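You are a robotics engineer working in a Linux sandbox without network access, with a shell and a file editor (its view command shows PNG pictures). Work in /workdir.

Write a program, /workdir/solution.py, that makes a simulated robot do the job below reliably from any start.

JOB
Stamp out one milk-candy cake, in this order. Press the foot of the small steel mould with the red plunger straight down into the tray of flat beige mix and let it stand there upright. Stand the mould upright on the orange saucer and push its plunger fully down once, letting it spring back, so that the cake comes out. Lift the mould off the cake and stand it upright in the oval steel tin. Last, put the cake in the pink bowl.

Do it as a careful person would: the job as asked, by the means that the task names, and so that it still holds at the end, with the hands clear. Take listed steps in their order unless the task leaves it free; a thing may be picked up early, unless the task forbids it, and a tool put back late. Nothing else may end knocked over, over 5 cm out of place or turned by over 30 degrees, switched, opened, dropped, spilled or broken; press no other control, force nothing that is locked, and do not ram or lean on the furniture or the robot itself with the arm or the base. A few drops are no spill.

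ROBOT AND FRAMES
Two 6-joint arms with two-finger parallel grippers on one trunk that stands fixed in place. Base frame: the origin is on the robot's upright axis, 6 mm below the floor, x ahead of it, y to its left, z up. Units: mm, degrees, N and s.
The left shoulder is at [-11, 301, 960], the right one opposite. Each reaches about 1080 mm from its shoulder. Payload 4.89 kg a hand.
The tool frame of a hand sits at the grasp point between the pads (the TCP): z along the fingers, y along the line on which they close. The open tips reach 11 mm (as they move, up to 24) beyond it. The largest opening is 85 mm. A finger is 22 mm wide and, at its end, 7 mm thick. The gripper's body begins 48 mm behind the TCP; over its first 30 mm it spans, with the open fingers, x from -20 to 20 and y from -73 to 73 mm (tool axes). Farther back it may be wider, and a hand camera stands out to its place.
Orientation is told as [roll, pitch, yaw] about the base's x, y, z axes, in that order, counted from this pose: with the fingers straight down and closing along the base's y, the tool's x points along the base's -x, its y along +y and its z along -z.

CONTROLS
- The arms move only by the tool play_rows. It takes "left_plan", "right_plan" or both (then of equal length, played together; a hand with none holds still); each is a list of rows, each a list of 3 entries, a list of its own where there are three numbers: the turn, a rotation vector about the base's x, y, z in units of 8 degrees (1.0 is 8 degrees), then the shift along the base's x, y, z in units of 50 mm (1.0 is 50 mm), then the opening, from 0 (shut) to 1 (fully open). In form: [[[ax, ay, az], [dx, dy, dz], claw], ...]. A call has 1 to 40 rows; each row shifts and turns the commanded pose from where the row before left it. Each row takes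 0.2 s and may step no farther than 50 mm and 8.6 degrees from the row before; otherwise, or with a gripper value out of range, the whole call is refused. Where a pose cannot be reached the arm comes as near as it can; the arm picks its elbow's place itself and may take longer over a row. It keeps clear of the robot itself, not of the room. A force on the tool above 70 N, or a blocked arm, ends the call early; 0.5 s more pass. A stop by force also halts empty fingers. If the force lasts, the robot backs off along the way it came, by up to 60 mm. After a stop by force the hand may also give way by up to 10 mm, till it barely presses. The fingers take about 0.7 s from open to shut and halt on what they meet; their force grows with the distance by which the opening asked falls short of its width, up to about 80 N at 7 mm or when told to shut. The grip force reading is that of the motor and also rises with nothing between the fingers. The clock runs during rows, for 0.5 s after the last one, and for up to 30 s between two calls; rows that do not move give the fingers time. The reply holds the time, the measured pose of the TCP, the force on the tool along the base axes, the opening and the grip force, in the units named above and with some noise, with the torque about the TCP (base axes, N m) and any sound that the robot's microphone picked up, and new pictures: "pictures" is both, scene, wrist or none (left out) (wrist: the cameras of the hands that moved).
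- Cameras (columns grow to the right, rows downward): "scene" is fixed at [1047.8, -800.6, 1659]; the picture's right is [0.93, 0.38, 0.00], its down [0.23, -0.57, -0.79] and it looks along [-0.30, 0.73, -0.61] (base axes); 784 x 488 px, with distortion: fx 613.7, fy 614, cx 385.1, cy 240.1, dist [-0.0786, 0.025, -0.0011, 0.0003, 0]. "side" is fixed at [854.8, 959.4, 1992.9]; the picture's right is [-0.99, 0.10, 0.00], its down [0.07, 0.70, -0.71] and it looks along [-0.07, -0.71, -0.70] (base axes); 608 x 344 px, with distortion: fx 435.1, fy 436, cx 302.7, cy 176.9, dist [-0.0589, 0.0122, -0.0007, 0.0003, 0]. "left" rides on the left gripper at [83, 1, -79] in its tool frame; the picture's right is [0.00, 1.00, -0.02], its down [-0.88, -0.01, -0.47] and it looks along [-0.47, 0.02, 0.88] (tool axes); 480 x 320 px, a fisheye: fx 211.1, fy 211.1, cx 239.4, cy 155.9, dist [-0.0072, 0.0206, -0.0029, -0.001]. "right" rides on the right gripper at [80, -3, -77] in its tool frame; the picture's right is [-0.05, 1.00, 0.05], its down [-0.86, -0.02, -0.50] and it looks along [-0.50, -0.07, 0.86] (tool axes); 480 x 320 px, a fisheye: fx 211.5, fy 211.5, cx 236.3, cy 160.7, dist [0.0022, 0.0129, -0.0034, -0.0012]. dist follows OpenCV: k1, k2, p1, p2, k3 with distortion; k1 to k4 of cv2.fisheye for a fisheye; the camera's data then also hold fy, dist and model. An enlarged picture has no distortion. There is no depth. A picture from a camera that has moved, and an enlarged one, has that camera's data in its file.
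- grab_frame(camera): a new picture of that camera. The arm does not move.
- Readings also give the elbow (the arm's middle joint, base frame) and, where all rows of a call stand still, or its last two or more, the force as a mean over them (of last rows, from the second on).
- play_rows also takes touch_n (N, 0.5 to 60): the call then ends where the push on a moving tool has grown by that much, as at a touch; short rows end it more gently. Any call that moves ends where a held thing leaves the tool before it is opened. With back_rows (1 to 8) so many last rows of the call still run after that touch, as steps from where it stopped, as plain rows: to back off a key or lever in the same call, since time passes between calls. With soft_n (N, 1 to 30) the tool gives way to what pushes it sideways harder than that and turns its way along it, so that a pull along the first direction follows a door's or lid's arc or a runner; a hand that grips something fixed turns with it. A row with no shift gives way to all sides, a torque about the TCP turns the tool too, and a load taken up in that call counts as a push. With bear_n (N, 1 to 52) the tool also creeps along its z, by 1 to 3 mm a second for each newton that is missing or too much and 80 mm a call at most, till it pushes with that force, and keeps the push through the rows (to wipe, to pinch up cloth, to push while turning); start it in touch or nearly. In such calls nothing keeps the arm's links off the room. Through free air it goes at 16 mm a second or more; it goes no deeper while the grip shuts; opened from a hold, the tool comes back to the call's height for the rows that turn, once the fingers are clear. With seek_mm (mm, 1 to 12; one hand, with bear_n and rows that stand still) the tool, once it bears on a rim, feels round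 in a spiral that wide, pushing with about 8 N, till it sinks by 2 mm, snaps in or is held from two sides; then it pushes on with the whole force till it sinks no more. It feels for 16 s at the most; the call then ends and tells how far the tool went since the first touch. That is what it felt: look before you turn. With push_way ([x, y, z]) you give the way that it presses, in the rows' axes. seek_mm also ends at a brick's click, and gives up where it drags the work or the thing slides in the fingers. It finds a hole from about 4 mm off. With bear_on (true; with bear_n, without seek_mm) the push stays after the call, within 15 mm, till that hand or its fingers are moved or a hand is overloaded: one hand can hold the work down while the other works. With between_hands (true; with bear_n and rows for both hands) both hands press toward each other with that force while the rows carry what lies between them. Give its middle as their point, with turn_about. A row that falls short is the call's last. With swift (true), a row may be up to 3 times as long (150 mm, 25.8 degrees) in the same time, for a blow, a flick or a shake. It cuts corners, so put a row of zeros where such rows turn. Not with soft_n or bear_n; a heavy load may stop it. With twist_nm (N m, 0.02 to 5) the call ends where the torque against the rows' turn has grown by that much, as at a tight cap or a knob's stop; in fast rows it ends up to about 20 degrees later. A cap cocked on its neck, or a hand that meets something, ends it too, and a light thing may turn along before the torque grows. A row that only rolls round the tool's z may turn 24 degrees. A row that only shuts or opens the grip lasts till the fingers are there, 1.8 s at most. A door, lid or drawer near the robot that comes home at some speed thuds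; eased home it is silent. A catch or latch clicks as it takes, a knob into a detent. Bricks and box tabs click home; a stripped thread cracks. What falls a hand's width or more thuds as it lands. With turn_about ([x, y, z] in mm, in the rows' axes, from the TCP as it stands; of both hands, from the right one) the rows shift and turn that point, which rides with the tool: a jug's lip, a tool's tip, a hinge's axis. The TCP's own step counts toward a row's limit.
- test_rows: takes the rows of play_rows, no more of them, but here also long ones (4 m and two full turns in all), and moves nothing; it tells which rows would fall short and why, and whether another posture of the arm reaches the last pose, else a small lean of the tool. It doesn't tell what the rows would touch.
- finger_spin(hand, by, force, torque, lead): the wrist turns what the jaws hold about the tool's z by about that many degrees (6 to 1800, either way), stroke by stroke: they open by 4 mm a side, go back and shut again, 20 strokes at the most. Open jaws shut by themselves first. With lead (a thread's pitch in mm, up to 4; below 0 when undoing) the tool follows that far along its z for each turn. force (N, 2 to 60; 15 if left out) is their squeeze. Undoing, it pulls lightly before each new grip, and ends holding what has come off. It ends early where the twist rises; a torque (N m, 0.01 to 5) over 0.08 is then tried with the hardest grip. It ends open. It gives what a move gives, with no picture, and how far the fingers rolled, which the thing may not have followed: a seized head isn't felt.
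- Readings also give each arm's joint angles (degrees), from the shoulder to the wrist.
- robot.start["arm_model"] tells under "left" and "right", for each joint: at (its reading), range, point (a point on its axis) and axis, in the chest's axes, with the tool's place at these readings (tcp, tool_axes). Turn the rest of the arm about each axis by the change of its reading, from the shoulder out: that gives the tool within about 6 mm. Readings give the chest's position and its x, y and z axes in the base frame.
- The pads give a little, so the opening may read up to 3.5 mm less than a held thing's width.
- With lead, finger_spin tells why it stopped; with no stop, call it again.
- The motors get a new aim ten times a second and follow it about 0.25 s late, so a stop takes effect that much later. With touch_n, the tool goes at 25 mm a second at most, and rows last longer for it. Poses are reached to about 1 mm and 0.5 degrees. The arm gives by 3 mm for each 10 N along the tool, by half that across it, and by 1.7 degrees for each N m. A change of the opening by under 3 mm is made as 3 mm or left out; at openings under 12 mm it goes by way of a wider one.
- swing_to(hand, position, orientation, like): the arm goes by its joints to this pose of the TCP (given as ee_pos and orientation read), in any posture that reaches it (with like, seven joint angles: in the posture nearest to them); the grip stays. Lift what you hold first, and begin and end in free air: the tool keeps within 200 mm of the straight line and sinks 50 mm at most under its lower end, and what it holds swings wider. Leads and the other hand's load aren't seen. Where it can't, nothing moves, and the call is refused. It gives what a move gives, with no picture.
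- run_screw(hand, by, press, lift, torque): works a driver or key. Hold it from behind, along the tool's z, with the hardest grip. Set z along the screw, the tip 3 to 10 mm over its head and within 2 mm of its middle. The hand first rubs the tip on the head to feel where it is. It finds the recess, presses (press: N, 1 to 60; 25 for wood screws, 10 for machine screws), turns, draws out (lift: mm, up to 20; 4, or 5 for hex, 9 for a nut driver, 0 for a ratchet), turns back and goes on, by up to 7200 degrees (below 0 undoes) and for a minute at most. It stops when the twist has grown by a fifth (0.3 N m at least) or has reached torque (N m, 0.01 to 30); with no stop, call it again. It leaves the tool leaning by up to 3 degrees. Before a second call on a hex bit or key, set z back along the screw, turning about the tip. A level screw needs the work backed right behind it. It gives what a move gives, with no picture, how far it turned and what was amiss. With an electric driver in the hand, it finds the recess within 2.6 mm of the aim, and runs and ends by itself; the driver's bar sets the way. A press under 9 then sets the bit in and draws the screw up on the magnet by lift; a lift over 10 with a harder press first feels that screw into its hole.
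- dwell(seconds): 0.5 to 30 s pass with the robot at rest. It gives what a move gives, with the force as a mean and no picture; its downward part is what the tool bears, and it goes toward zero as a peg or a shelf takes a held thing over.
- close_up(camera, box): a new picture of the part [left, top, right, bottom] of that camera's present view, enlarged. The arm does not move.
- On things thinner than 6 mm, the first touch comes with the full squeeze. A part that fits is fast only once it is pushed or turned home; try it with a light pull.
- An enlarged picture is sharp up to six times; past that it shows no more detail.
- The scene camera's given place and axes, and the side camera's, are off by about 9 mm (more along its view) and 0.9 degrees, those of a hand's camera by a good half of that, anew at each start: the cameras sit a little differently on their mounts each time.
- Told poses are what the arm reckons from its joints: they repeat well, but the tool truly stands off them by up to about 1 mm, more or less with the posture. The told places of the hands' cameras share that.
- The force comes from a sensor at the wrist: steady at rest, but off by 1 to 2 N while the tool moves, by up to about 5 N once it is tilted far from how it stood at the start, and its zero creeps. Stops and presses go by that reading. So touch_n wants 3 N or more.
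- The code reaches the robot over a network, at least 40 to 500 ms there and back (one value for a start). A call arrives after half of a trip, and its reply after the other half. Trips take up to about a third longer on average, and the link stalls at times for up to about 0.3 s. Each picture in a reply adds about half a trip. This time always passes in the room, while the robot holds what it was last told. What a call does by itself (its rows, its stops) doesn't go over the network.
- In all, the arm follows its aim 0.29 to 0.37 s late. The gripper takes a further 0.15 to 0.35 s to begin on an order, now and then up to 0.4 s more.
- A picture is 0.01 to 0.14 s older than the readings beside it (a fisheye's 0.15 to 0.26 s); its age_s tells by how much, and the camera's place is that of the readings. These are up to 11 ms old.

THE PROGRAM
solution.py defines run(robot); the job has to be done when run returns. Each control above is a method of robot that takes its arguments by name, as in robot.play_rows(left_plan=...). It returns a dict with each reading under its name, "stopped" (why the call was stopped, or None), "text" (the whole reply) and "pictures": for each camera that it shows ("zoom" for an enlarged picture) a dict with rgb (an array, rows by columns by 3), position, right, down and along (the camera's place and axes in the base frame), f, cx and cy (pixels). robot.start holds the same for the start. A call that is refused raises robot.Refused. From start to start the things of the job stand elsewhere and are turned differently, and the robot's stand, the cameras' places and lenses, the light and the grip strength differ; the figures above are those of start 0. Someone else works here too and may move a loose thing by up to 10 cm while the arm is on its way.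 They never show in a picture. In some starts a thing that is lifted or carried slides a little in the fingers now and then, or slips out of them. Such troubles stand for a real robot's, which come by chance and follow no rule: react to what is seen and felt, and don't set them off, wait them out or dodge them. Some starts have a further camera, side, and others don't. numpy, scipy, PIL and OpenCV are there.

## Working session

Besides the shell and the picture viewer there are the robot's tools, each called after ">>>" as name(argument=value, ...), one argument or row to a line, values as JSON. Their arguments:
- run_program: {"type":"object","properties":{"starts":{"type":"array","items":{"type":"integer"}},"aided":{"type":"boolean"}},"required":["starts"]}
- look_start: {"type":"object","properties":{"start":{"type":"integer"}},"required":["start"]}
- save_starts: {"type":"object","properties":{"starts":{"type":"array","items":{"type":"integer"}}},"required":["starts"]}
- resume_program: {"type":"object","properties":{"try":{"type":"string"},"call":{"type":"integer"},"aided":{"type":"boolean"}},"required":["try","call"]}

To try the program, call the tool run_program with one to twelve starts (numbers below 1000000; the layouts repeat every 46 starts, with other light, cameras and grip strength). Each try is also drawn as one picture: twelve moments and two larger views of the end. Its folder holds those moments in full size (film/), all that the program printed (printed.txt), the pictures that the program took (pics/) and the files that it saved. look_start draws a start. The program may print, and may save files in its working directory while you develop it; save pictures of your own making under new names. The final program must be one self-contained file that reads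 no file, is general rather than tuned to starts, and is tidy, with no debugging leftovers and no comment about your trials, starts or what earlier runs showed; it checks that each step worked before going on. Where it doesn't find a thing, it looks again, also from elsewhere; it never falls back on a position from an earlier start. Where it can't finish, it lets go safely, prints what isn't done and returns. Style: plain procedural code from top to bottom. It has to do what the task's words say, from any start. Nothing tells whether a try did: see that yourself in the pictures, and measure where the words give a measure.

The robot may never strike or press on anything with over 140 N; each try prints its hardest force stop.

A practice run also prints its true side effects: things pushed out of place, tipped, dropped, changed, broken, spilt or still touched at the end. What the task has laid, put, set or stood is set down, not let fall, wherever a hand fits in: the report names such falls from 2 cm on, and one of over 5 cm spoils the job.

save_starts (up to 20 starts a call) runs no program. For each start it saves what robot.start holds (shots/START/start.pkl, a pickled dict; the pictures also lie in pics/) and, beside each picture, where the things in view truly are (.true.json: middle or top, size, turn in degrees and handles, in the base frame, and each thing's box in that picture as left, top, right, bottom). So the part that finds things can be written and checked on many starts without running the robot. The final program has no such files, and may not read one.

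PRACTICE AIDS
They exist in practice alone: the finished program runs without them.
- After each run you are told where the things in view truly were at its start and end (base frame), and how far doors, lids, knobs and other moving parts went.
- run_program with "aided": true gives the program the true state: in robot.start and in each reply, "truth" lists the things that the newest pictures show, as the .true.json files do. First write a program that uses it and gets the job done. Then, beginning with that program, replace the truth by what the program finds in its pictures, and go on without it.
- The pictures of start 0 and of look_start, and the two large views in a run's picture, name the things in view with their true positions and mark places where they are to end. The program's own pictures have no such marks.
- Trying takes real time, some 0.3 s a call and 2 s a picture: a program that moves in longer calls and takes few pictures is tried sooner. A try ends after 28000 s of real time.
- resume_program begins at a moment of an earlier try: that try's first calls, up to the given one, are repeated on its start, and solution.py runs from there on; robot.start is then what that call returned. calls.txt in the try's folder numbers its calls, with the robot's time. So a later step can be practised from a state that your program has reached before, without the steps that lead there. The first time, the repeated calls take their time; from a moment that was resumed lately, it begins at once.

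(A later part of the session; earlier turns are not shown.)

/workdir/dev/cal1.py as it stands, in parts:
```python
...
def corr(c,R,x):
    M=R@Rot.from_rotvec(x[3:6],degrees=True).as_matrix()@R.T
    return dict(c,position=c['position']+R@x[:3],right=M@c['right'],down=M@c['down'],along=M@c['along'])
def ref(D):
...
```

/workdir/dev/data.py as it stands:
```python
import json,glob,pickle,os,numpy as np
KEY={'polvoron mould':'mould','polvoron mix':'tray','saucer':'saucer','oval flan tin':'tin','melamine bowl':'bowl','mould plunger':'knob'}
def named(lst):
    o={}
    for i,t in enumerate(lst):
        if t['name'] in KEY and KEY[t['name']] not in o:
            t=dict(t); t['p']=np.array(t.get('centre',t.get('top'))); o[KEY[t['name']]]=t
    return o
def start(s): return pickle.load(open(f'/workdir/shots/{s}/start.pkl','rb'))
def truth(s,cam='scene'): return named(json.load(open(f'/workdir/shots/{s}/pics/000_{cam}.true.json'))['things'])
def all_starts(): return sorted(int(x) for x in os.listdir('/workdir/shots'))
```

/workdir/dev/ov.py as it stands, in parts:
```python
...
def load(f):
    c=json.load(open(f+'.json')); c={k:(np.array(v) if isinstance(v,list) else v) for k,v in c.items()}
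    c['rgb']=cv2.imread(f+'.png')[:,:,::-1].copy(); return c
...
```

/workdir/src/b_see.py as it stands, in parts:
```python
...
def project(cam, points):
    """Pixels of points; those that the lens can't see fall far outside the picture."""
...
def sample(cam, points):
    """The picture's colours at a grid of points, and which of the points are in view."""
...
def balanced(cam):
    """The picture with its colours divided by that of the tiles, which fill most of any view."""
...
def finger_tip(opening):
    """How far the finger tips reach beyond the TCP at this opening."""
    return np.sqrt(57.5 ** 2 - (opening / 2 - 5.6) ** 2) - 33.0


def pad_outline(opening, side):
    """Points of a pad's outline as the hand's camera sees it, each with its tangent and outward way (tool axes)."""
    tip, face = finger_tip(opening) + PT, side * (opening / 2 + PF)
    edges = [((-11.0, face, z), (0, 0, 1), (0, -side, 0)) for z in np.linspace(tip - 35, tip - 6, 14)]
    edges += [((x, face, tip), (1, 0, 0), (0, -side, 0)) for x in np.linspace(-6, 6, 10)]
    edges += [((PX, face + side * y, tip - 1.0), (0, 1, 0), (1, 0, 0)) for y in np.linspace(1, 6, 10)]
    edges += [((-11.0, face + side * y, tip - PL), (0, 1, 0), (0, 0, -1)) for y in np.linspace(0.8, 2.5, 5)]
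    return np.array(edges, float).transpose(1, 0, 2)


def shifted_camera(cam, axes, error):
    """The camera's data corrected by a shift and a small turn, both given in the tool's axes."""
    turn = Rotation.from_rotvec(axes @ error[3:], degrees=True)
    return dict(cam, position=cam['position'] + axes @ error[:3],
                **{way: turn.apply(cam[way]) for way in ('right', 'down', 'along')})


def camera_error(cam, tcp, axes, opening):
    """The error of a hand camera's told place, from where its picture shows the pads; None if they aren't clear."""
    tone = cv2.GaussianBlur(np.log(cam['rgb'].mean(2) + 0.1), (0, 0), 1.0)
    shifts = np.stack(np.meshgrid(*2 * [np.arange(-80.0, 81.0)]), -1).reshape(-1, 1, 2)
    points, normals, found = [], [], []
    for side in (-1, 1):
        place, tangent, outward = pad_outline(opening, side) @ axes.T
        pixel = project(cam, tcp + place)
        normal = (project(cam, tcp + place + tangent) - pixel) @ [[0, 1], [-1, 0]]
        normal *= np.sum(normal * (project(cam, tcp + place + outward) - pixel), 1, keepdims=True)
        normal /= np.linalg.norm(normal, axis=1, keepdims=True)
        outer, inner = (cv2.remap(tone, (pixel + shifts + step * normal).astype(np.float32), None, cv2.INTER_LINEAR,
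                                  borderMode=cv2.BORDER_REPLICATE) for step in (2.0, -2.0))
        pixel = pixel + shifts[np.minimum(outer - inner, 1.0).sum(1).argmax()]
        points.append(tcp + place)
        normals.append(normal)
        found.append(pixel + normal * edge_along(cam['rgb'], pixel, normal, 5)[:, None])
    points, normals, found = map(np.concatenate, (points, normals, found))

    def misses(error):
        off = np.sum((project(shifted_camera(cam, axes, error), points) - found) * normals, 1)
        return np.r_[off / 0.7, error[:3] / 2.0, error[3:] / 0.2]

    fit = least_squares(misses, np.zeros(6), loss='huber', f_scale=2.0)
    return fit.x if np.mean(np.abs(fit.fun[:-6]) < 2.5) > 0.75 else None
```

```bash
cd /workdir && cat dev/cal1.py dev/t3.py dev/e5.py dev/t2.py dev/ov.py dev/mont.py; ls runs runs/008_start1; python3 -c "
import json;d=json.load(open('shots/24/pics/000_scene.true.json'));print(json.dumps(d)[:3000])"
```

```text
import sys; sys.path.insert(0,'/workdir/dev')
from ov import *
from mont import mont
from scipy.optimize import least_squares
def knob_px(c):
    rgb=c['rgb'].astype(float); red=(rgb[...,0]-rgb[...,1])/(rgb[...,0]+rgb[...,1]+20)
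    m=(cv2.GaussianBlur(red,(0,0),1)>0.3).astype(np.uint8)
    return [cv2.convexHull(x) for x in cv2.findContours(m,cv2.RETR_EXTERNAL,cv2.CHAIN_APPROX_NONE)[0] if cv2.contourArea(x)>500]
def corr(c,R,x):
    M=R@Rot.from_rotvec(x[3:6],degrees=True).as_matrix()@R.T
    return dict(c,position=c['position']+R@x[:3],right=M@c['right'],down=M@c['down'],along=M@c['along'])
def ref(D):
    obs=[]
    for d in D:
        if d['tag']!='knob': continue
        u0=project(d['pic'],d['knob'])[0]; cs=[]
        for h in knob_px(d['pic']):
            M=cv2.moments(h); cs.append(np.array([M['m10'],M['m01']])/M['m00'])
        if cs: obs.append((d,min(cs,key=lambda u:np.linalg.norm(u-u0))))
    def res(x):
        return np.concatenate([(project(corr(d['pic'],d['pose'][1],x),d['knob']+x[6:9])[0]-u)/d['pic']['f']*np.linalg.norm(d['knob']-d['pic']['position'])/0.2 for d,u in obs]+[x[:3]/5,x[3:6]/0.6])
    s=least_squares(res,np.zeros(9),loss='soft_l1')
    print(np.round(s.x,2),'sd',np.round(np.sqrt(np.diag(np.linalg.inv(s.jac.T@s.jac))),2)); print('   res',np.round(s.fun[:-6]*0.2,2))
    return s.x
if __name__=='__main__':
    ims=[]
    for s in (1,7,29):
        D=pickle.load(open(f'runs/008_start{s}/cal.pkl','rb')); x=ref(D)
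        for d in D:
            if d['tag']=='pad' and d['hand']=='right':
                c=corr(d['pic'],d['pose'][1],x); im=c['rgb'][:,:,::-1].copy(); p,R=d['pose']; w=d['w']
                tip=np.sqrt(57.5**2-(w/2-5.6)**2)-33
                for sg in (-1,1):
                    for X in (-11,11):
                        for Y in (0,7):
                            for Z in (0,-37.5):
                                u=project(c,p+R@[X,sg*(w/2+Y),tip+Z])[0]; cv2.circle(im,tuple(u.round().astype(int)),1,(0,255,0),-1)
                ims.append(im)
    mont(ims,'/tmp/m.png',2,780)
    ims=[]
    for s in (1,7,29):
        for d in pickle.load(open(f'runs/008_start{s}/cal.pkl','rb')):
            if d['tag'] in('side','front') and s==7:
                p,R=d['pose']; a=R[:,0] if d['tag']=='side' else R[:,1]
                g=np.mgrid[-200:60:1/3,-130:130:1/3]; P=p+g[0][...,None]*R[:,2]+g[1][...,None]*a
                u=project(d['pic'],P.reshape(-1,3)).reshape(g.shape[1],-1,2).astype(np.float32)
                im=cv2.remap(d['pic']['rgb'][:,:,::-1],u,None,cv2.INTER_CUBIC); im=(255*(im/255)**0.6).astype(np.uint8)
                for i in range(0,780,60):
                    for j in range(30,780,60): cv2.circle(im,(j,i),1,(0,255,0),-1)
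                ims.append(im)
    mont(ims,'/tmp/m2.png',2,780)
import sys,time; sys.path.insert(0,'/workdir/dev')
import cal1
from data import *
from mont import mont
exec(open('/workdir/src/a_head.py').read()+open('/workdir/src/b_see.py').read())
np.set_printoptions(suppress=True,linewidth=200,precision=2)
PT,PF,PX,PL=map(float,sys.argv[1:5])
import io,contextlib
for s in (1,7,29):
    D=pickle.load(open(f'runs/008_start{s}/cal.pkl','rb'))
    with contextlib.redirect_stdout(io.StringIO()): x=cal1.ref(D)
    print(s,'ref',x[:6])
    T=truth(s); world.scale=(T['tin']['size'][0]/144+T['bowl']['size'][0]/139.4+T['tray']['size'][0]/126.8)/3
    for d in D:
        if d['tag']=='pad':
            c=balanced(d['pic']); p,R=d['pose']; e=camera_error(c,p,R,d['w'])
            o=''
            if d['hand']=='right' and e is not None:
                for z in (15,120):
                    q=p+R@[-0.8*(z-15),0,z]; o+=str((project(shifted_camera(c,R,e),q)-project(shifted_camera(c,R,x[:6]),q))/c['f']*np.linalg.norm(q-c['position']))
            print('   ',d['hand'],d['w'],e,o)
    o=[]
    for d in D:
        if d['tag']=='knob':
            c=shifted_camera(balanced(d['pic']),d['pose'][1],x[:6]); K=d['knob']+x[6:]; r=knob_outline(c,K)
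            o.append(None if r is None else f"{np.degrees(np.arccos(unit(c['position']-K)[2])):.0f}:{r[1]/world.scale}")
    print(o)
def hd_for(h, p, t, rel):
    hd = radial(h, p)
    for i in range(6): hd = ik(h, p, frame(hd, t, True))[0] + rel
    return hd
def run(robot):
    note(robot.start)
    T = things(robot.start['truth'][::-1]); P = robot.start['pictures']
    kn = np.array(T['mould plunger']['centre']); out = []
    def snap(h, tag, box):
        z = robot.close_up(camera=h, box=box)
        out.append(dict(tag=tag, hand=h, pic=z['pictures']['zoom'], pose=pose(h), w=S['r'][h + '_gripper_width'], knob=kn))
    for h in ('left', 'right'):
        for w in (85, 40):
            grip(robot, h, w)
            snap(h, 'pad', [140, 170, 340, 290])
        grip(robot, h, 85)
    h = 'right'
    move(robot, 'left', [400, 520, 1300])
    move(robot, h, [550, -250, kn[2] + 200], frame(-70, 0))
    d = np.array([550, -250]) - P['side']['position'][:2]
    move(robot, h, [550, -250, kn[2] + 200], frame(radial(h, kn) + 20, 0, True))
    for t, rel, back, up, lat in [(45, 15, 60, 0, 0), (45, 15, 60, 150, 0), (10, 15, 90, 0, 0), (10, 80, 90, 0, 50), (10, 150, 90, 0, -50), (10, 150, 90, 120, 0), (45, 90, 120, 0, 0), (55, 20, 150, -40, 60), (55, 20, 150, -40, -60)]:
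        R = frame(hd_for(h, kn, t, rel), t, True)
        move(robot, h, kn - back * R[:, 2] + [0, 0, up] + lat * R[:, 1], R)
        note(robot.dwell(seconds=0.5))
        p, Rm = pose(h)
        c0 = P[h]; note0 = S['r']; S['r'] = robot.start; p0, Rs = pose(h); S['r'] = note0
        M = Rm @ Rs.T
        c = dict(c0, position=p + M @ (c0['position'] - p0), right=M @ c0['right'], down=M @ c0['down'], along=M @ c0['along'])
        u = project(c, kn)[0]
        snap(h, 'knob', [int(max(0, u[0] - 50)), int(max(0, u[1] - 50)), int(min(480, u[0] + 50)), int(min(320, u[1] + 50))])
    p = np.array([600, -150, kn[2] + 220]); move(robot, h, p)
    for cam in ('side', 'scene'):
        v = p - P[cam]['position']; v /= np.linalg.norm(v)
        if v[1] > 0: continue
        zt = np.array([0.5, 0, -1.0]); zt -= v * (zt @ v); zt /= np.linalg.norm(zt)
        R = np.stack([np.cross(v, zt), v, zt], 1)
        move(robot, h, p, R, claw=30 / 85); note(robot.dwell(seconds=0.5))
        z = zoom(robot, cam, P[cam], p - 70 * zt, 150)
        out.append(dict(tag='side', hand=h, pic=z['pictures']['zoom'], pose=pose(h), w=30))
        R = np.stack([-v, np.cross(zt, -v), zt], 1)
        move(robot, h, p, R); note(robot.dwell(seconds=0.5))
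        z = zoom(robot, cam, P[cam], p - 70 * zt, 150)
        out.append(dict(tag='front', hand=h, pic=z['pictures']['zoom'], pose=pose(h), w=30))
    pickle.dump(out, open('cal.pkl', 'wb'))
    print(' ' * 3000)
import sys,time; sys.path.insert(0,'/workdir/dev')
from data import *
from mont import mont
exec(open('/workdir/src/a_head.py').read()+open('/workdir/src/b_see.py').read())
ims=[];lab=[]
def crop(cam,p,r,l,pts=None):
    u=project(cam,p).astype(int); im=np.clip(cam['rgb']*170,0,255).astype(np.uint8)[:,:,::-1].copy()
    if pts is not None:
        for q in project(cam,pts[::6]).round().astype(int): cv2.circle(im,tuple(q),0,(0,255,0))
    im=cv2.copyMakeBorder(im,r,r,r,r,cv2.BORDER_CONSTANT)[max(u[1],0):u[1]+2*r,max(0,u[0]):u[0]+2*r]; ims.append(im); lab.append(l)
for s,n in ((24,'bowl'),(17,'saucer'),(9,'tin'),(8,'tin'),(22,'tin'),(1,'knob'),(7,'knob'),(8,'knob'),(18,'knob')):
    d=start(s); T=truth(s); cam=balanced(d['pictures']['scene'])
    world.counter=T['mould']['foot_top_z'][0]; world.scale=world.counter/927
    if n=='knob':
        for u,p in knob_candidates(cam,T['tray']['p'],650,109.5*world.scale)[:2]: crop(cam,p,20,f'{s} {u:.2f}')
        continue
    for i in range(2):
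        f=match_vessel(cam,n,T['tray']['p'],800,3.0,list(np.arange(0.76,1.4,0.02)) if n=='bowl' else None)
        crop(cam,f.place,60,f'{s} {n} {f.score:.2f}',f.place+outline(np.array(VESSELS[n].axes)*f.size*world.scale,f.yaw)[0])
        cam=dict(cam,rgb=cam['rgb'].copy()); cv2.fillPoly(cam['rgb'],[project(cam,f.place+outline((110,110),0)[0]).astype(np.int32)],(1,1,1))
mont(ims,'/tmp/m.png',6,240,lab)
import sys,json; sys.path.insert(0,'/workdir/dev')
from base import *
def load(f):
    c=json.load(open(f+'.json')); c={k:(np.array(v) if isinstance(v,list) else v) for k,v in c.items()}
    c['rgb']=cv2.imread(f+'.png')[:,:,::-1].copy(); return c
def ray(c,u):
    d=c['along']+c['right']*(u[0]-c['cx'])/c['f']+c['down']*(u[1]-c['cy'])/c['f']; return d/np.linalg.norm(d)
def draw(c,base,yaw,k,sc=2):
    rgb=c['rgb'].astype(int); m=((rgb[...,0]>1.8*rgb[...,1])&(rgb[...,0]>60)).astype(np.uint8)
    n,lab,st,cen=cv2.connectedComponentsWithStats(m)
    K=base+[0,0,109.5*k]; u=project(c,K)[0]
    i=min([j for j in range(1,n) if st[j,4]>200],key=lambda j:np.linalg.norm(cen[j]-u))
    uc=[st[i,0]+st[i,2]/2-.5,st[i,1]+st[i,3]/2-.5]
    K2=c['position']+ray(c,uc)*np.linalg.norm(K-c['position']); print(K2-K); base=base+K2-K
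    im=cv2.resize(c['rgb'][:,:,::-1],None,fx=sc,fy=sc,interpolation=cv2.INTER_CUBIC)
    Rz=Rot.from_euler('z',yaw,degrees=True).as_matrix(); a=np.linspace(0,2*np.pi,60)
    def pl(P): cv2.polylines(im,[((project(c,base+k*np.array(P)@Rz.T)+.5)*sc-.5).round().astype(np.int32)],True,(0,255,0),1)
    for A,B,z in [(29.5,21.5,0),(29.5,21.5,24),(9,9,24),(9,9,90),(12.2,12.2,107),(12.2,12.2,112)]:
        pl(np.stack([A*np.cos(a),B*np.sin(a),0*a+z],1))
    for z in (85,90): pl([[29.5,5,z],[29.5,-5,z],[-29.5,-5,z],[-29.5,5,z]])
    u=(project(c,base+[0,0,55*k])[0]*sc).astype(int); r=int(75*k*c['f']/np.linalg.norm(K-c['position'])*sc)
    return im[max(0,u[1]-r):u[1]+r,max(0,u[0]-r*2//3):u[0]+r*2//3].copy()
if __name__=='__main__':
    from mont import mont
    o=[draw(load('runs/003_start0/pics/'+n),np.array([887.,-245,928.4]),172,1.0,sc) for n,sc in (('001_zoom',2),('011_zoom',2),('013_zoom',6))]
    mont(o,'/tmp/m.png',3,760)
import sys,cv2,numpy as np
def mont(files,out,cols=3,size=500,labels=None):
    ims=[]
    for i,f in enumerate(files):
        im=cv2.imread(f) if isinstance(f,str) else f
        s=size/max(im.shape[:2]); im=cv2.resize(im,None,fx=s,fy=s,interpolation=cv2.INTER_AREA if s<1 else cv2.INTER_CUBIC)
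        lab=labels[i] if labels else (f.split('/')[-1][:-4] if isinstance(f,str) else str(i))
        cv2.putText(im,lab,(4,14),0,0.45,(255,0,0),1)
        ims.append(im)
    h=max(i.shape[0] for i in ims); w=max(i.shape[1] for i in ims)
    rows=(len(ims)+cols-1)//cols
    o=np.zeros((rows*h,cols*w,3),np.uint8)
    for i,im in enumerate(ims): o[i//cols*h:i//cols*h+im.shape[0],i%cols*w:i%cols*w+im.shape[1]]=im
    cv2.imwrite(out,o)
if __name__=='__main__': mont(sys.argv[3:],'/tmp/m.png',int(sys.argv[1]),int(sys.argv[2]))
runs:
003_start0
004_start24
005_start24
006_start24
007_start24
008_start1
008_start29
008_start7

runs/008_start1:
cal.pkl
calls.txt
film
film.png
pics
printed.txt
solution.py
{"time_s": 0.0, "things": [{"name": "polvoron mould", "centre": [670.0, -171.0, 851.0], "size": [52.0, 38.0, 79.0], "yaw": 67.0, "tilt": 0, "foot_top_z": [811.0, 890.0], "box": [380, 319, 401, 360]}, {"name": "polvoron mix", "top": [653.0, 98.0, 827.0], "size": [112.0, 93.0], "yaw": -180.0}, {"name": "saucer", "centre": [727.0, 438.0, 820.0], "size": [139.0, 139.0, 18.0], "yaw": 46.0, "tilt": 0, "foot_top_z": [811.0, 829.0], "box": [391, 146, 439, 176]}, {"name": "mould plunger", "centre": [670.0, -171.0, 907.0], "handles": [[670.0, -171.0, 911.0]], "moves": "slides", "axis": [0.0, 0.0, -1.0], "now": -0.0, "shut_open": [0.0, 11.0], "box": [385, 319, 397, 331]}, {"name": "oval flan tin", "centre": [720.0, -288.0, 828.0], "size": [127.0, 83.0, 33.0], "yaw": 131.0, "tilt": 0, "foot_top_z": [811.0, 844.0], "box": [388, 370, 447, 431]}, {"name": "melamine bowl", "centre": [797.0, 72.0, 837.0], "size": [123.0, 120.0, 52.0], "yaw": -166.0, "tilt": 0, "foot_top_z": [811.0, 863.0], "box": [422, 226, 475, 272]}, {"name": "tray of polvoron mix", "centre": [653.0, 98.0, 825.0], "size": [159.0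, 131.0, 28.0], "yaw": -180.0, "tilt": 0, "foot_top_z": [811.0, 839.0], "box": [352, 223, 420, 271]}, {"name": "ice block", "centre": [764.0, -126.0, 831.0], "size": [35.0, 35.0, 32.0], "yaw": -132.0, "tilt": 0, "foot_top_z": [815.0, 846.0], "box": [426, 314, 448, 339]}, {"name": "ice block", "centre": [792.0, -95.0, 831.0], "size": [35.0, 35.0, 32.0], "yaw": -132.0, "tilt": 0, "foot_top_z": [815.0, 846.0], "box": [439, 302, 460, 326]}, {"name": "ice tub", "centre": [793.0, -124.0, 825.0], "size": [96.0, 96.0, 29.0], "yaw": -132.0, "tilt": 0, "foot_top_z": [811.0, 840.0], "box": [420, 299, 481, 357]}, {"name": "ice block", "centre": [810.0, -138.0, 831.0], "size": [35.0, 35.0, 32.0], "yaw": -132.0, "tilt": 0, "foot_top_z": [815.0, 846.0], "box": [447, 320, 470, 345]}, {"name": "saucer", "centre": [797.0, 225.0, 820.0], "size": [139.0, 139.0, 18.0], "yaw": -180.0, "tilt": 0, "foot_top_z": [811.0, 829.0], "box": [416, 193, 470, 229]}, {"name": "garlic clove", "centre": [850.0, -248.0, 817.0], "size": [25.0, 15.0, 13.0], "yaw": -86.0, "tilt": 0, "foot_top_z": [811.0, 824.0], "box": [477, 380, 486, 393]}]}
```

View /workdir/start0/pics/000_scene.png

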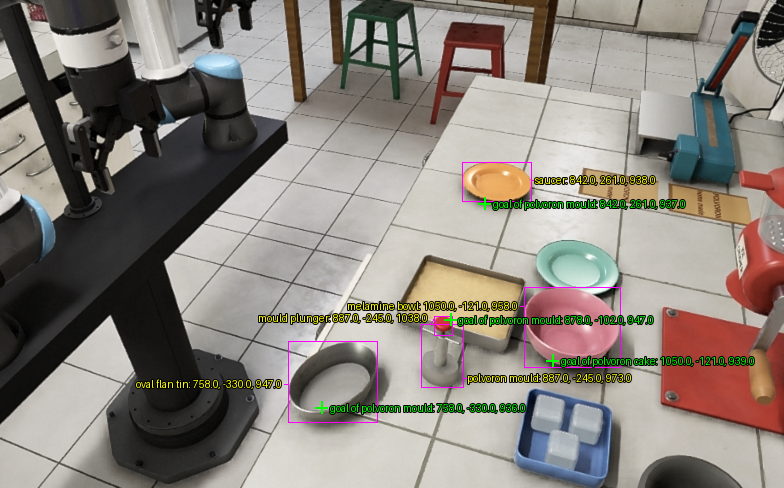

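```bash
cd /workdir && python3 dev/cal1.py
```

```text
[ 0.66  2.6  -3.46 -0.24  0.11  0.48 -0.03  0.65  0.02] sd [0.44 0.38 0.57 0.1  0.12 0.09 0.15 0.1  0.29]
   res [-0.04  0.02 -0.05  0.2   0.   -0.01 -0.01  0.02 -0.02  0.11 -0.01 -0.25
  0.15  0.03  0.17 -0.03 -0.15 -0.15]
[-3.47 -1.64  0.11  0.01 -0.15 -0.55 -0.43  0.7  -0.42] sd [0.33 0.41 0.54 0.1  0.08 0.08 0.15 0.09 0.33]
   res [ 0.19  0.15 -0.03  0.   -0.13 -0.14  0.02  0.02 -0.02  0.04  0.06  0.05
 -0.41 -0.13  0.05  0.06  0.05 -0.08]
[-1.19  1.17 -4.49 -0.18  0.32  0.17 -0.42 -0.8   0.18] sd [0.35 0.43 0.52 0.11 0.09 0.08 0.13 0.11 0.29]
   res [ 0.23 -0.06 -0.01  0.07 -0.13 -0.04 -0.06  0.07 -0.02  0.07  0.09 -0.16
  0.04  0.1   0.04 -0.05 -0.12 -0.01]
```

View /tmp/m.png

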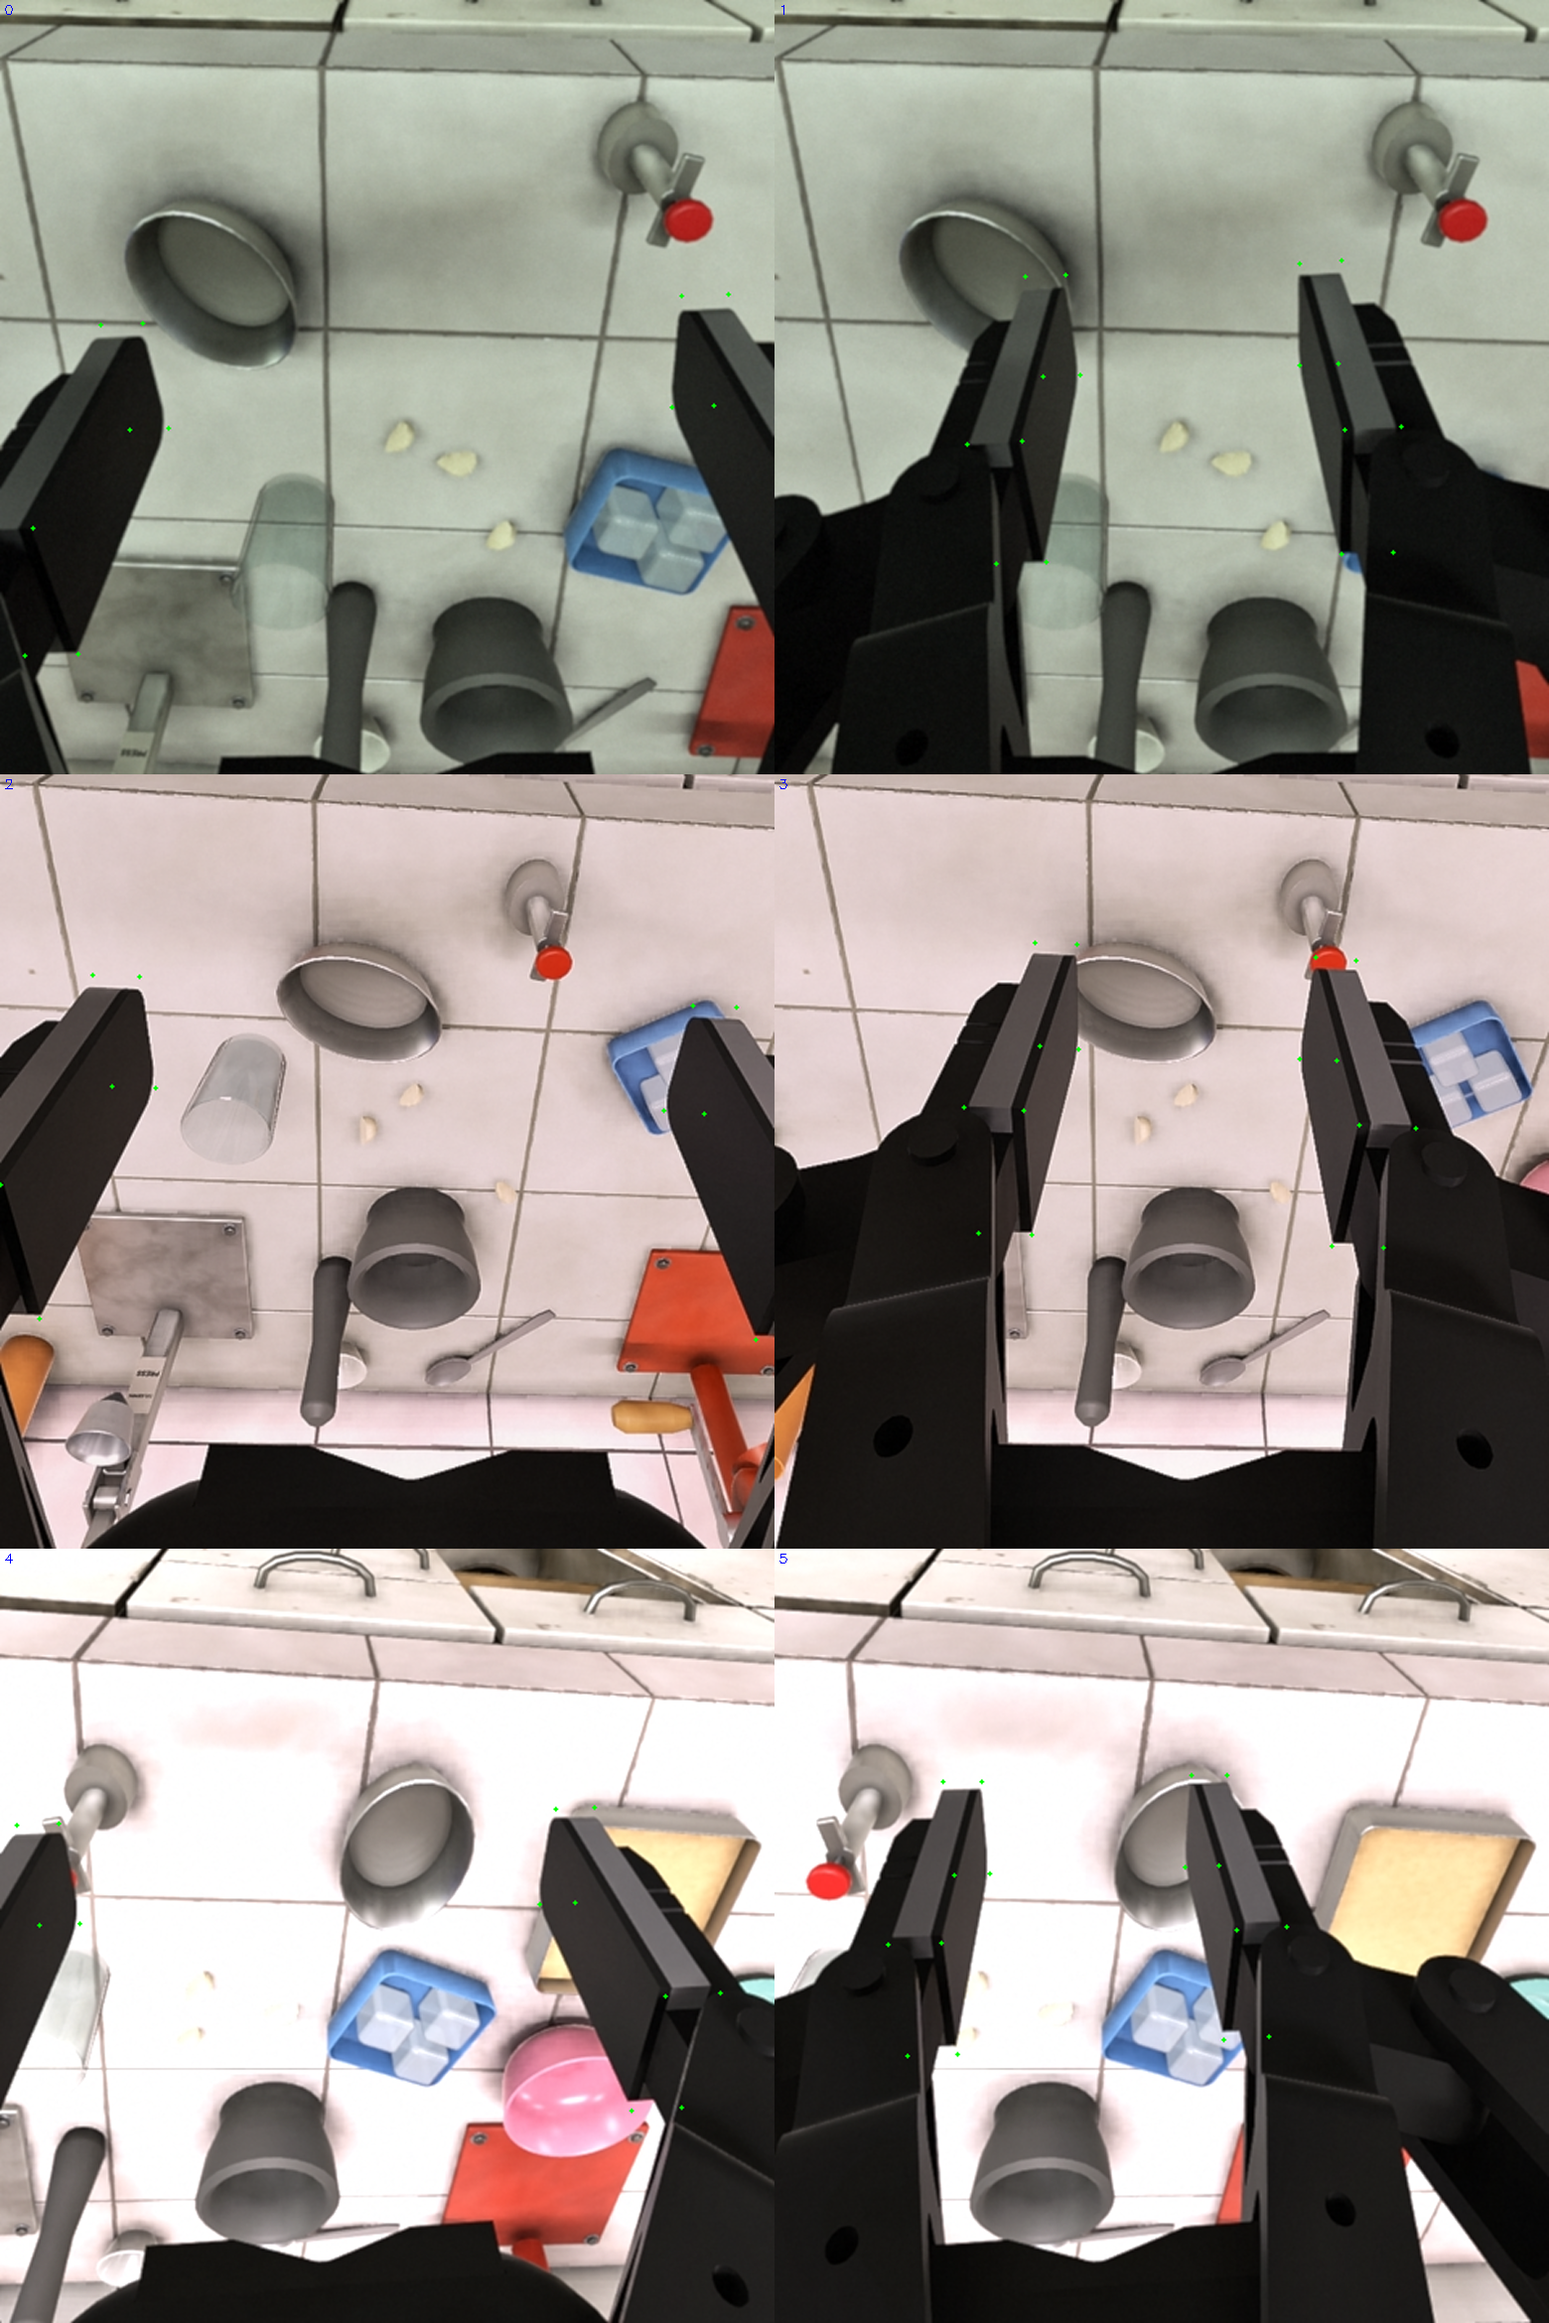

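```bash
cd /workdir && python3 - <<'E'
import re
s=open('src/b_see.py').read()
i=s.index('def shifted_camera'); j=s.index('def camera_error')
s=s[:i]+s[j:]
i=s.index('    def misses(error):')
s=s[:i]+'''    def misses(error):
        return np.sum((project(cam, points - axes @ error) - found) * normals, 1)

    fit = least_squares(misses, np.zeros(3), loss='soft_l1')
    return fit.x if np.mean(np.abs(fit.fun) < 2.5) > 0.75 else None
'''
open('src/b_see.py','w').write(s)
E
cat > dev/t3.py <<'E'
import sys,time; sys.path.insert(0,'/workdir/dev')
import cal1
from data import *
exec(open('/workdir/src/a_head.py').read()+open('/workdir/src/b_see.py').read().replace("    return fit.x if","    LAST.append(fit.fun)\n    return fit.x if"))
np.set_printoptions(suppress=True,linewidth=200,precision=2)
import io,contextlib
REF={}
for s in (1,7,29):
    D=pickle.load(open(f'runs/008_start{s}/cal.pkl','rb'))
    with contextlib.redirect_stdout(io.StringIO()): REF[s]=(D,cal1.ref(D))
for a in sys.argv[1:]:
  PT,PF,PX,PL=map(float,a.split(',')); print(a); LAST=[]
  for s,(D,x) in REF.items():
    for d in D:
        if d['tag']=='pad':
            c=balanced(d['pic']); p,R=d['pose']; e=camera_error(c,p,R,d['w'])
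            o=''
            if d['hand']=='right' and e is not None:
                for z in (15,120):
                    q=p+R@[-0.6*(z-15),0,z]; c1=cal1.corr(c,R,x); 
                    f=lambda c,q:np.array([(q-c['position'])@c[k] for k in('right','down','along')])
                    o+=str(f(c,q-R@e)-f(c1,q))
            print('   ',s,d['hand'],d['w'],e,o,'rms %.2f'%np.sqrt(np.mean(LAST[-1]**2)))
  print(np.median(np.array(LAST),0).reshape(2,-1).mean(0))
E
python3 dev/t3.py 0,0,10.2,37.5 0,0,9.3,37.5
```

```text
0,0,10.2,37.5
    1 left 85.3 [-6.11 -4.29  1.51]  rms 1.85
    1 left 39.4 [-5.98 -4.26  1.66]  rms 1.53
    1 right 85.3 [ 0.85  2.25 -1.48] [ 0.02  0.67 -1.68][-0.09  0.45 -1.65] rms 1.97
    1 right 40.5 [ 0.77  2.49 -2.75] [-0.18  0.12 -0.53][-0.29 -0.1  -0.49] rms 3.75
    7 left 85.2 [ 2.15 -0.51 -1.47]  rms 1.87
    7 left 40.4 [ 2.27 -0.52 -2.67]  rms 3.32
    7 right 85.2 [-3.33 -0.8  -0.4 ] [-0.17  0.17  0.43][0.41 0.52 0.43] rms 1.47
    7 right 40.4 [-2.85 -0.89 -0.84] [-0.12  0.42  1.05][0.46 0.76 1.04] rms 1.04
    29 left 85.2 [ 2.19  7.73 -5.94]  rms 4.56
    29 left 40.4 None  rms 4.39
    29 right 85.2 None  rms 3.38
    29 right 39.6 [-2.05  1.35 -1.48] [ 0.07 -0.24 -2.91][ 0.2  -0.91 -2.81] rms 1.23
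[ 0.41  0.08  0.13  0.16  0.15  0.21  0.15  0.25  0.19  0.22  0.18  0.29  0.28  0.26 -0.51 -0.5  -0.47 -0.64 -0.68 -0.63 -0.59 -0.59 -0.59 -0.3   0.17  0.2   0.22  0.13 -0.06 -0.14 -0.19 -0.1  -0.12
 -0.17 -1.94 -1.59 -1.57 -0.24 -0.61]
0,0,9.3,37.5
    1 left 85.3 [-6.48 -4.25  1.36]  rms 1.34
    1 left 39.4 [-6.84 -4.23  1.89]  rms 0.92
    1 right 85.3 None  rms 2.05
    1 right 40.5 [ 0.17  2.49 -2.61] [-0.23 -0.38 -0.9 ][-0.34 -0.6  -0.86] rms 3.72
    7 left 85.2 [ 2.06 -0.5  -2.42]  rms 1.49
    7 left 40.4 [ 2.19 -0.52 -2.8 ]  rms 0.86
    7 right 85.2 [-3.68 -0.78 -0.45] [-0.17 -0.17  0.33][0.41 0.18 0.33] rms 0.87
    7 right 40.4 [-3.75 -0.85 -0.4 ] [-0.09 -0.21  0.26][0.49 0.14 0.25] rms 0.83
    29 left 85.2 [ 1.86  7.83 -6.36]  rms 4.99
    29 left 40.4 [ 1.08  7.8  -5.85]  rms 4.00
    29 right 85.2 [-1.    1.25 -4.14] [-0.02 -0.34 -0.05][ 0.11 -1.01  0.05] rms 3.93
    29 right 39.6 [-2.48  1.32 -2.07] [ 0.07 -0.87 -2.54][ 0.2  -1.54 -2.44] rms 2.07
[ 0.13 -0.21 -0.02 -0.1  -0.18 -0.16 -0.07 -0.08  0.01 -0.01 -0.02 -0.   -0.07  0.02 -0.41 -0.44 -0.46 -0.46 -0.47 -0.54 -0.52 -0.54 -0.39 -0.31 -0.12 -0.09 -0.   -0.12 -0.32 -0.24 -0.24 -0.3  -0.35
 -0.38 -0.86 -0.85 -0.88 -0.98 -1.27]
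```

```bash
cd /workdir && python3 - <<'E'
s=open('src/b_see.py').read()
i=s.index('def pad_outline')
s=s[:i]+'''def pad_outline(opening):
    """Points on the pads' outline as the hand's camera sees it, and the outward way at each, in tool axes."""
    tip, edges = finger_tip(opening), []
    for side in (-1, 1):
        face = side * opening / 2
        edges += [((-11.0, face, z), (0, -side, 0)) for z in np.linspace(tip - 35, tip - 6, 14)]
        edges += [((x, face, tip), (0, -side, 0)) for x in np.linspace(-6, 6, 10)]
        edges += [((9.6, face + side * y, tip - 1.0), (1, 0, 0)) for y in np.linspace(1, 6, 10)]
        edges += [((-11.0, face + side * y, tip - 37.5), (0, 0, -1)) for y in np.linspace(0.8, 2.5, 5)]
    return np.array(edges, float).transpose(1, 0, 2)


def camera_error(cam, tcp, axes, opening):
    """The error of a hand camera's told place in tool axes, from where it sees the pads; None if they aren't clear."""
    points, outward = pad_outline(opening) @ axes.T
    tone = dict(cam, rgb=cv2.GaussianBlur(np.minimum(cam['rgb'].mean(2), 0.8), (0, 0), 1.2))
    error = np.zeros(3)
    for span, count, width in ((13.0, 53, 0.8), (0.6, 13, 0.3)):
        steps, depths = np.linspace(-span, span, count), np.linspace(-1, 1, 13) * max(span, 2.0)
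        tries = error + np.stack(np.meshgrid(steps, steps, depths), -1) @ [cam['right'], cam['down'], cam['along']]
        shifted = tcp + points - tries[..., None, :]
        outer, inner = (sample(tone, (shifted + step * outward).reshape(count * count, -1, 3))[0] for step in (width, -width))
        contrast = (outer - inner).reshape(-1, len(points))
        best = contrast.sum(1).argmax()
        error = tries.reshape(-1, 3)[best]
    return error @ axes if np.mean(contrast[best] > 0.12) > 0.8 else None
'''
open('src/b_see.py','w').write(s)
E
cat > dev/t3.py <<'E'
import sys,time; sys.path.insert(0,'/workdir/dev')
import cal1
from data import *
exec(open('/workdir/src/a_head.py').read()+open('/workdir/src/b_see.py').read())
np.set_printoptions(suppress=True,linewidth=200,precision=2)
import io,contextlib
for s in (1,7,29):
    D=pickle.load(open(f'runs/008_start{s}/cal.pkl','rb'))
    with contextlib.redirect_stdout(io.StringIO()): x=cal1.ref(D)
    for d in D:
        if d['tag']=='pad':
            t0=time.time(); c=balanced(d['pic']); p,R=d['pose']; e=camera_error(c,p,R,d['w'])
            o=''
            if d['hand']=='right' and e is not None:
                for z in (15,120):
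                    q=p+R@[-0.6*(z-15),0,z]; c1=cal1.corr(c,R,x); 
                    f=lambda c,q:np.array([(q-c['position'])@c[k] for k in('right','down','along')])
                    o+=str(f(c,q-R@e)-f(c1,q))
            print('   ',s,d['hand'],d['w'],e,o,'%.1fs'%(time.time()-t0))
E
python3 dev/t3.py
```

```text
    1 left 85.3 [-6.4  -4.26  1.42]  0.9s
    1 left 39.4 [-6.82 -4.25  1.95]  0.4s
    1 right 85.3 [ 0.69  2.45 -3.  ] [-0.14 -0.05 -0.33][-0.25 -0.27 -0.3 ] 0.5s
    1 right 40.5 [ 0.76  2.45 -3.16] [-0.14 -0.05 -0.17][-0.25 -0.27 -0.13] 0.6s
    7 left 85.2 None  0.7s
    7 left 40.4 [ 2.78 -0.53 -3.44]  0.5s
    7 right 85.2 [-3.56 -0.78 -0.55] [-0.18 -0.1   0.47][0.4  0.25 0.47] 0.5s
    7 right 40.4 None  0.5s
    29 left 85.2 None  0.7s
    29 left 40.4 [ 2.01  7.94 -6.99]  0.5s
    29 right 85.2 None  0.5s
    29 right 39.6 None  0.5s
```

```bash
cd /workdir && sed -e 's/^exec(.*$/exec(open("\/workdir\/src\/a_head.py").read()+open("\/workdir\/src\/b_see.py").read().replace("    return error @ axes if np.mean","    print(np.percentile(contrast[best],[10,20,30,50]))\\n    return error @ axes if 1 or np.mean"))/' dev/t3.py > /tmp/t3.py && python3 /tmp/t3.py
```

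```text
[0.05 0.17 0.27 0.34]
    1 left 85.3 [-6.4  -4.26  1.42]  0.8s
[0.1  0.15 0.19 0.26]
    1 left 39.4 [-6.82 -4.25  1.95]  0.4s
[0.01 0.19 0.22 0.32]
    1 right 85.3 [ 0.69  2.45 -3.  ] [-0.14 -0.05 -0.33][-0.25 -0.27 -0.3 ] 0.4s
[0.05 0.15 0.19 0.27]
    1 right 40.5 [ 0.76  2.45 -3.16] [-0.14 -0.05 -0.17][-0.25 -0.27 -0.13] 0.4s
[0.05 0.08 0.28 0.3 ]
    7 left 85.2 [ 1.88 -0.54 -2.77]  0.4s
[0.12 0.15 0.21 0.22]
    7 left 40.4 [ 2.78 -0.53 -3.44]  0.6s
[0.06 0.23 0.29 0.32]
    7 right 85.2 [-3.56 -0.78 -0.55] [-0.18 -0.1   0.47][0.4  0.25 0.47] 0.5s
[0.08 0.11 0.21 0.27]
    7 right 40.4 [-3.56 -0.88 -0.55] [-0.08 -0.1   0.47][0.5  0.25 0.47] 0.4s
[-0.    0.07  0.17  0.27]
    29 left 85.2 [ 1.76  7.83 -6.37]  0.4s
[0.12 0.16 0.17 0.21]
    29 left 40.4 [ 2.01  7.94 -6.99]  0.6s
[0.04 0.06 0.13 0.27]
    29 right 85.2 [-0.9   1.29 -5.22] [-0.13 -0.68  0.98][ 0.01 -1.35  1.08] 0.4s
[0.   0.09 0.13 0.22]
    29 right 39.6 [-1.43  1.42 -3.27] [-0.13 -0.38 -1.02][ 0.01 -1.05 -0.92] 0.4s
```

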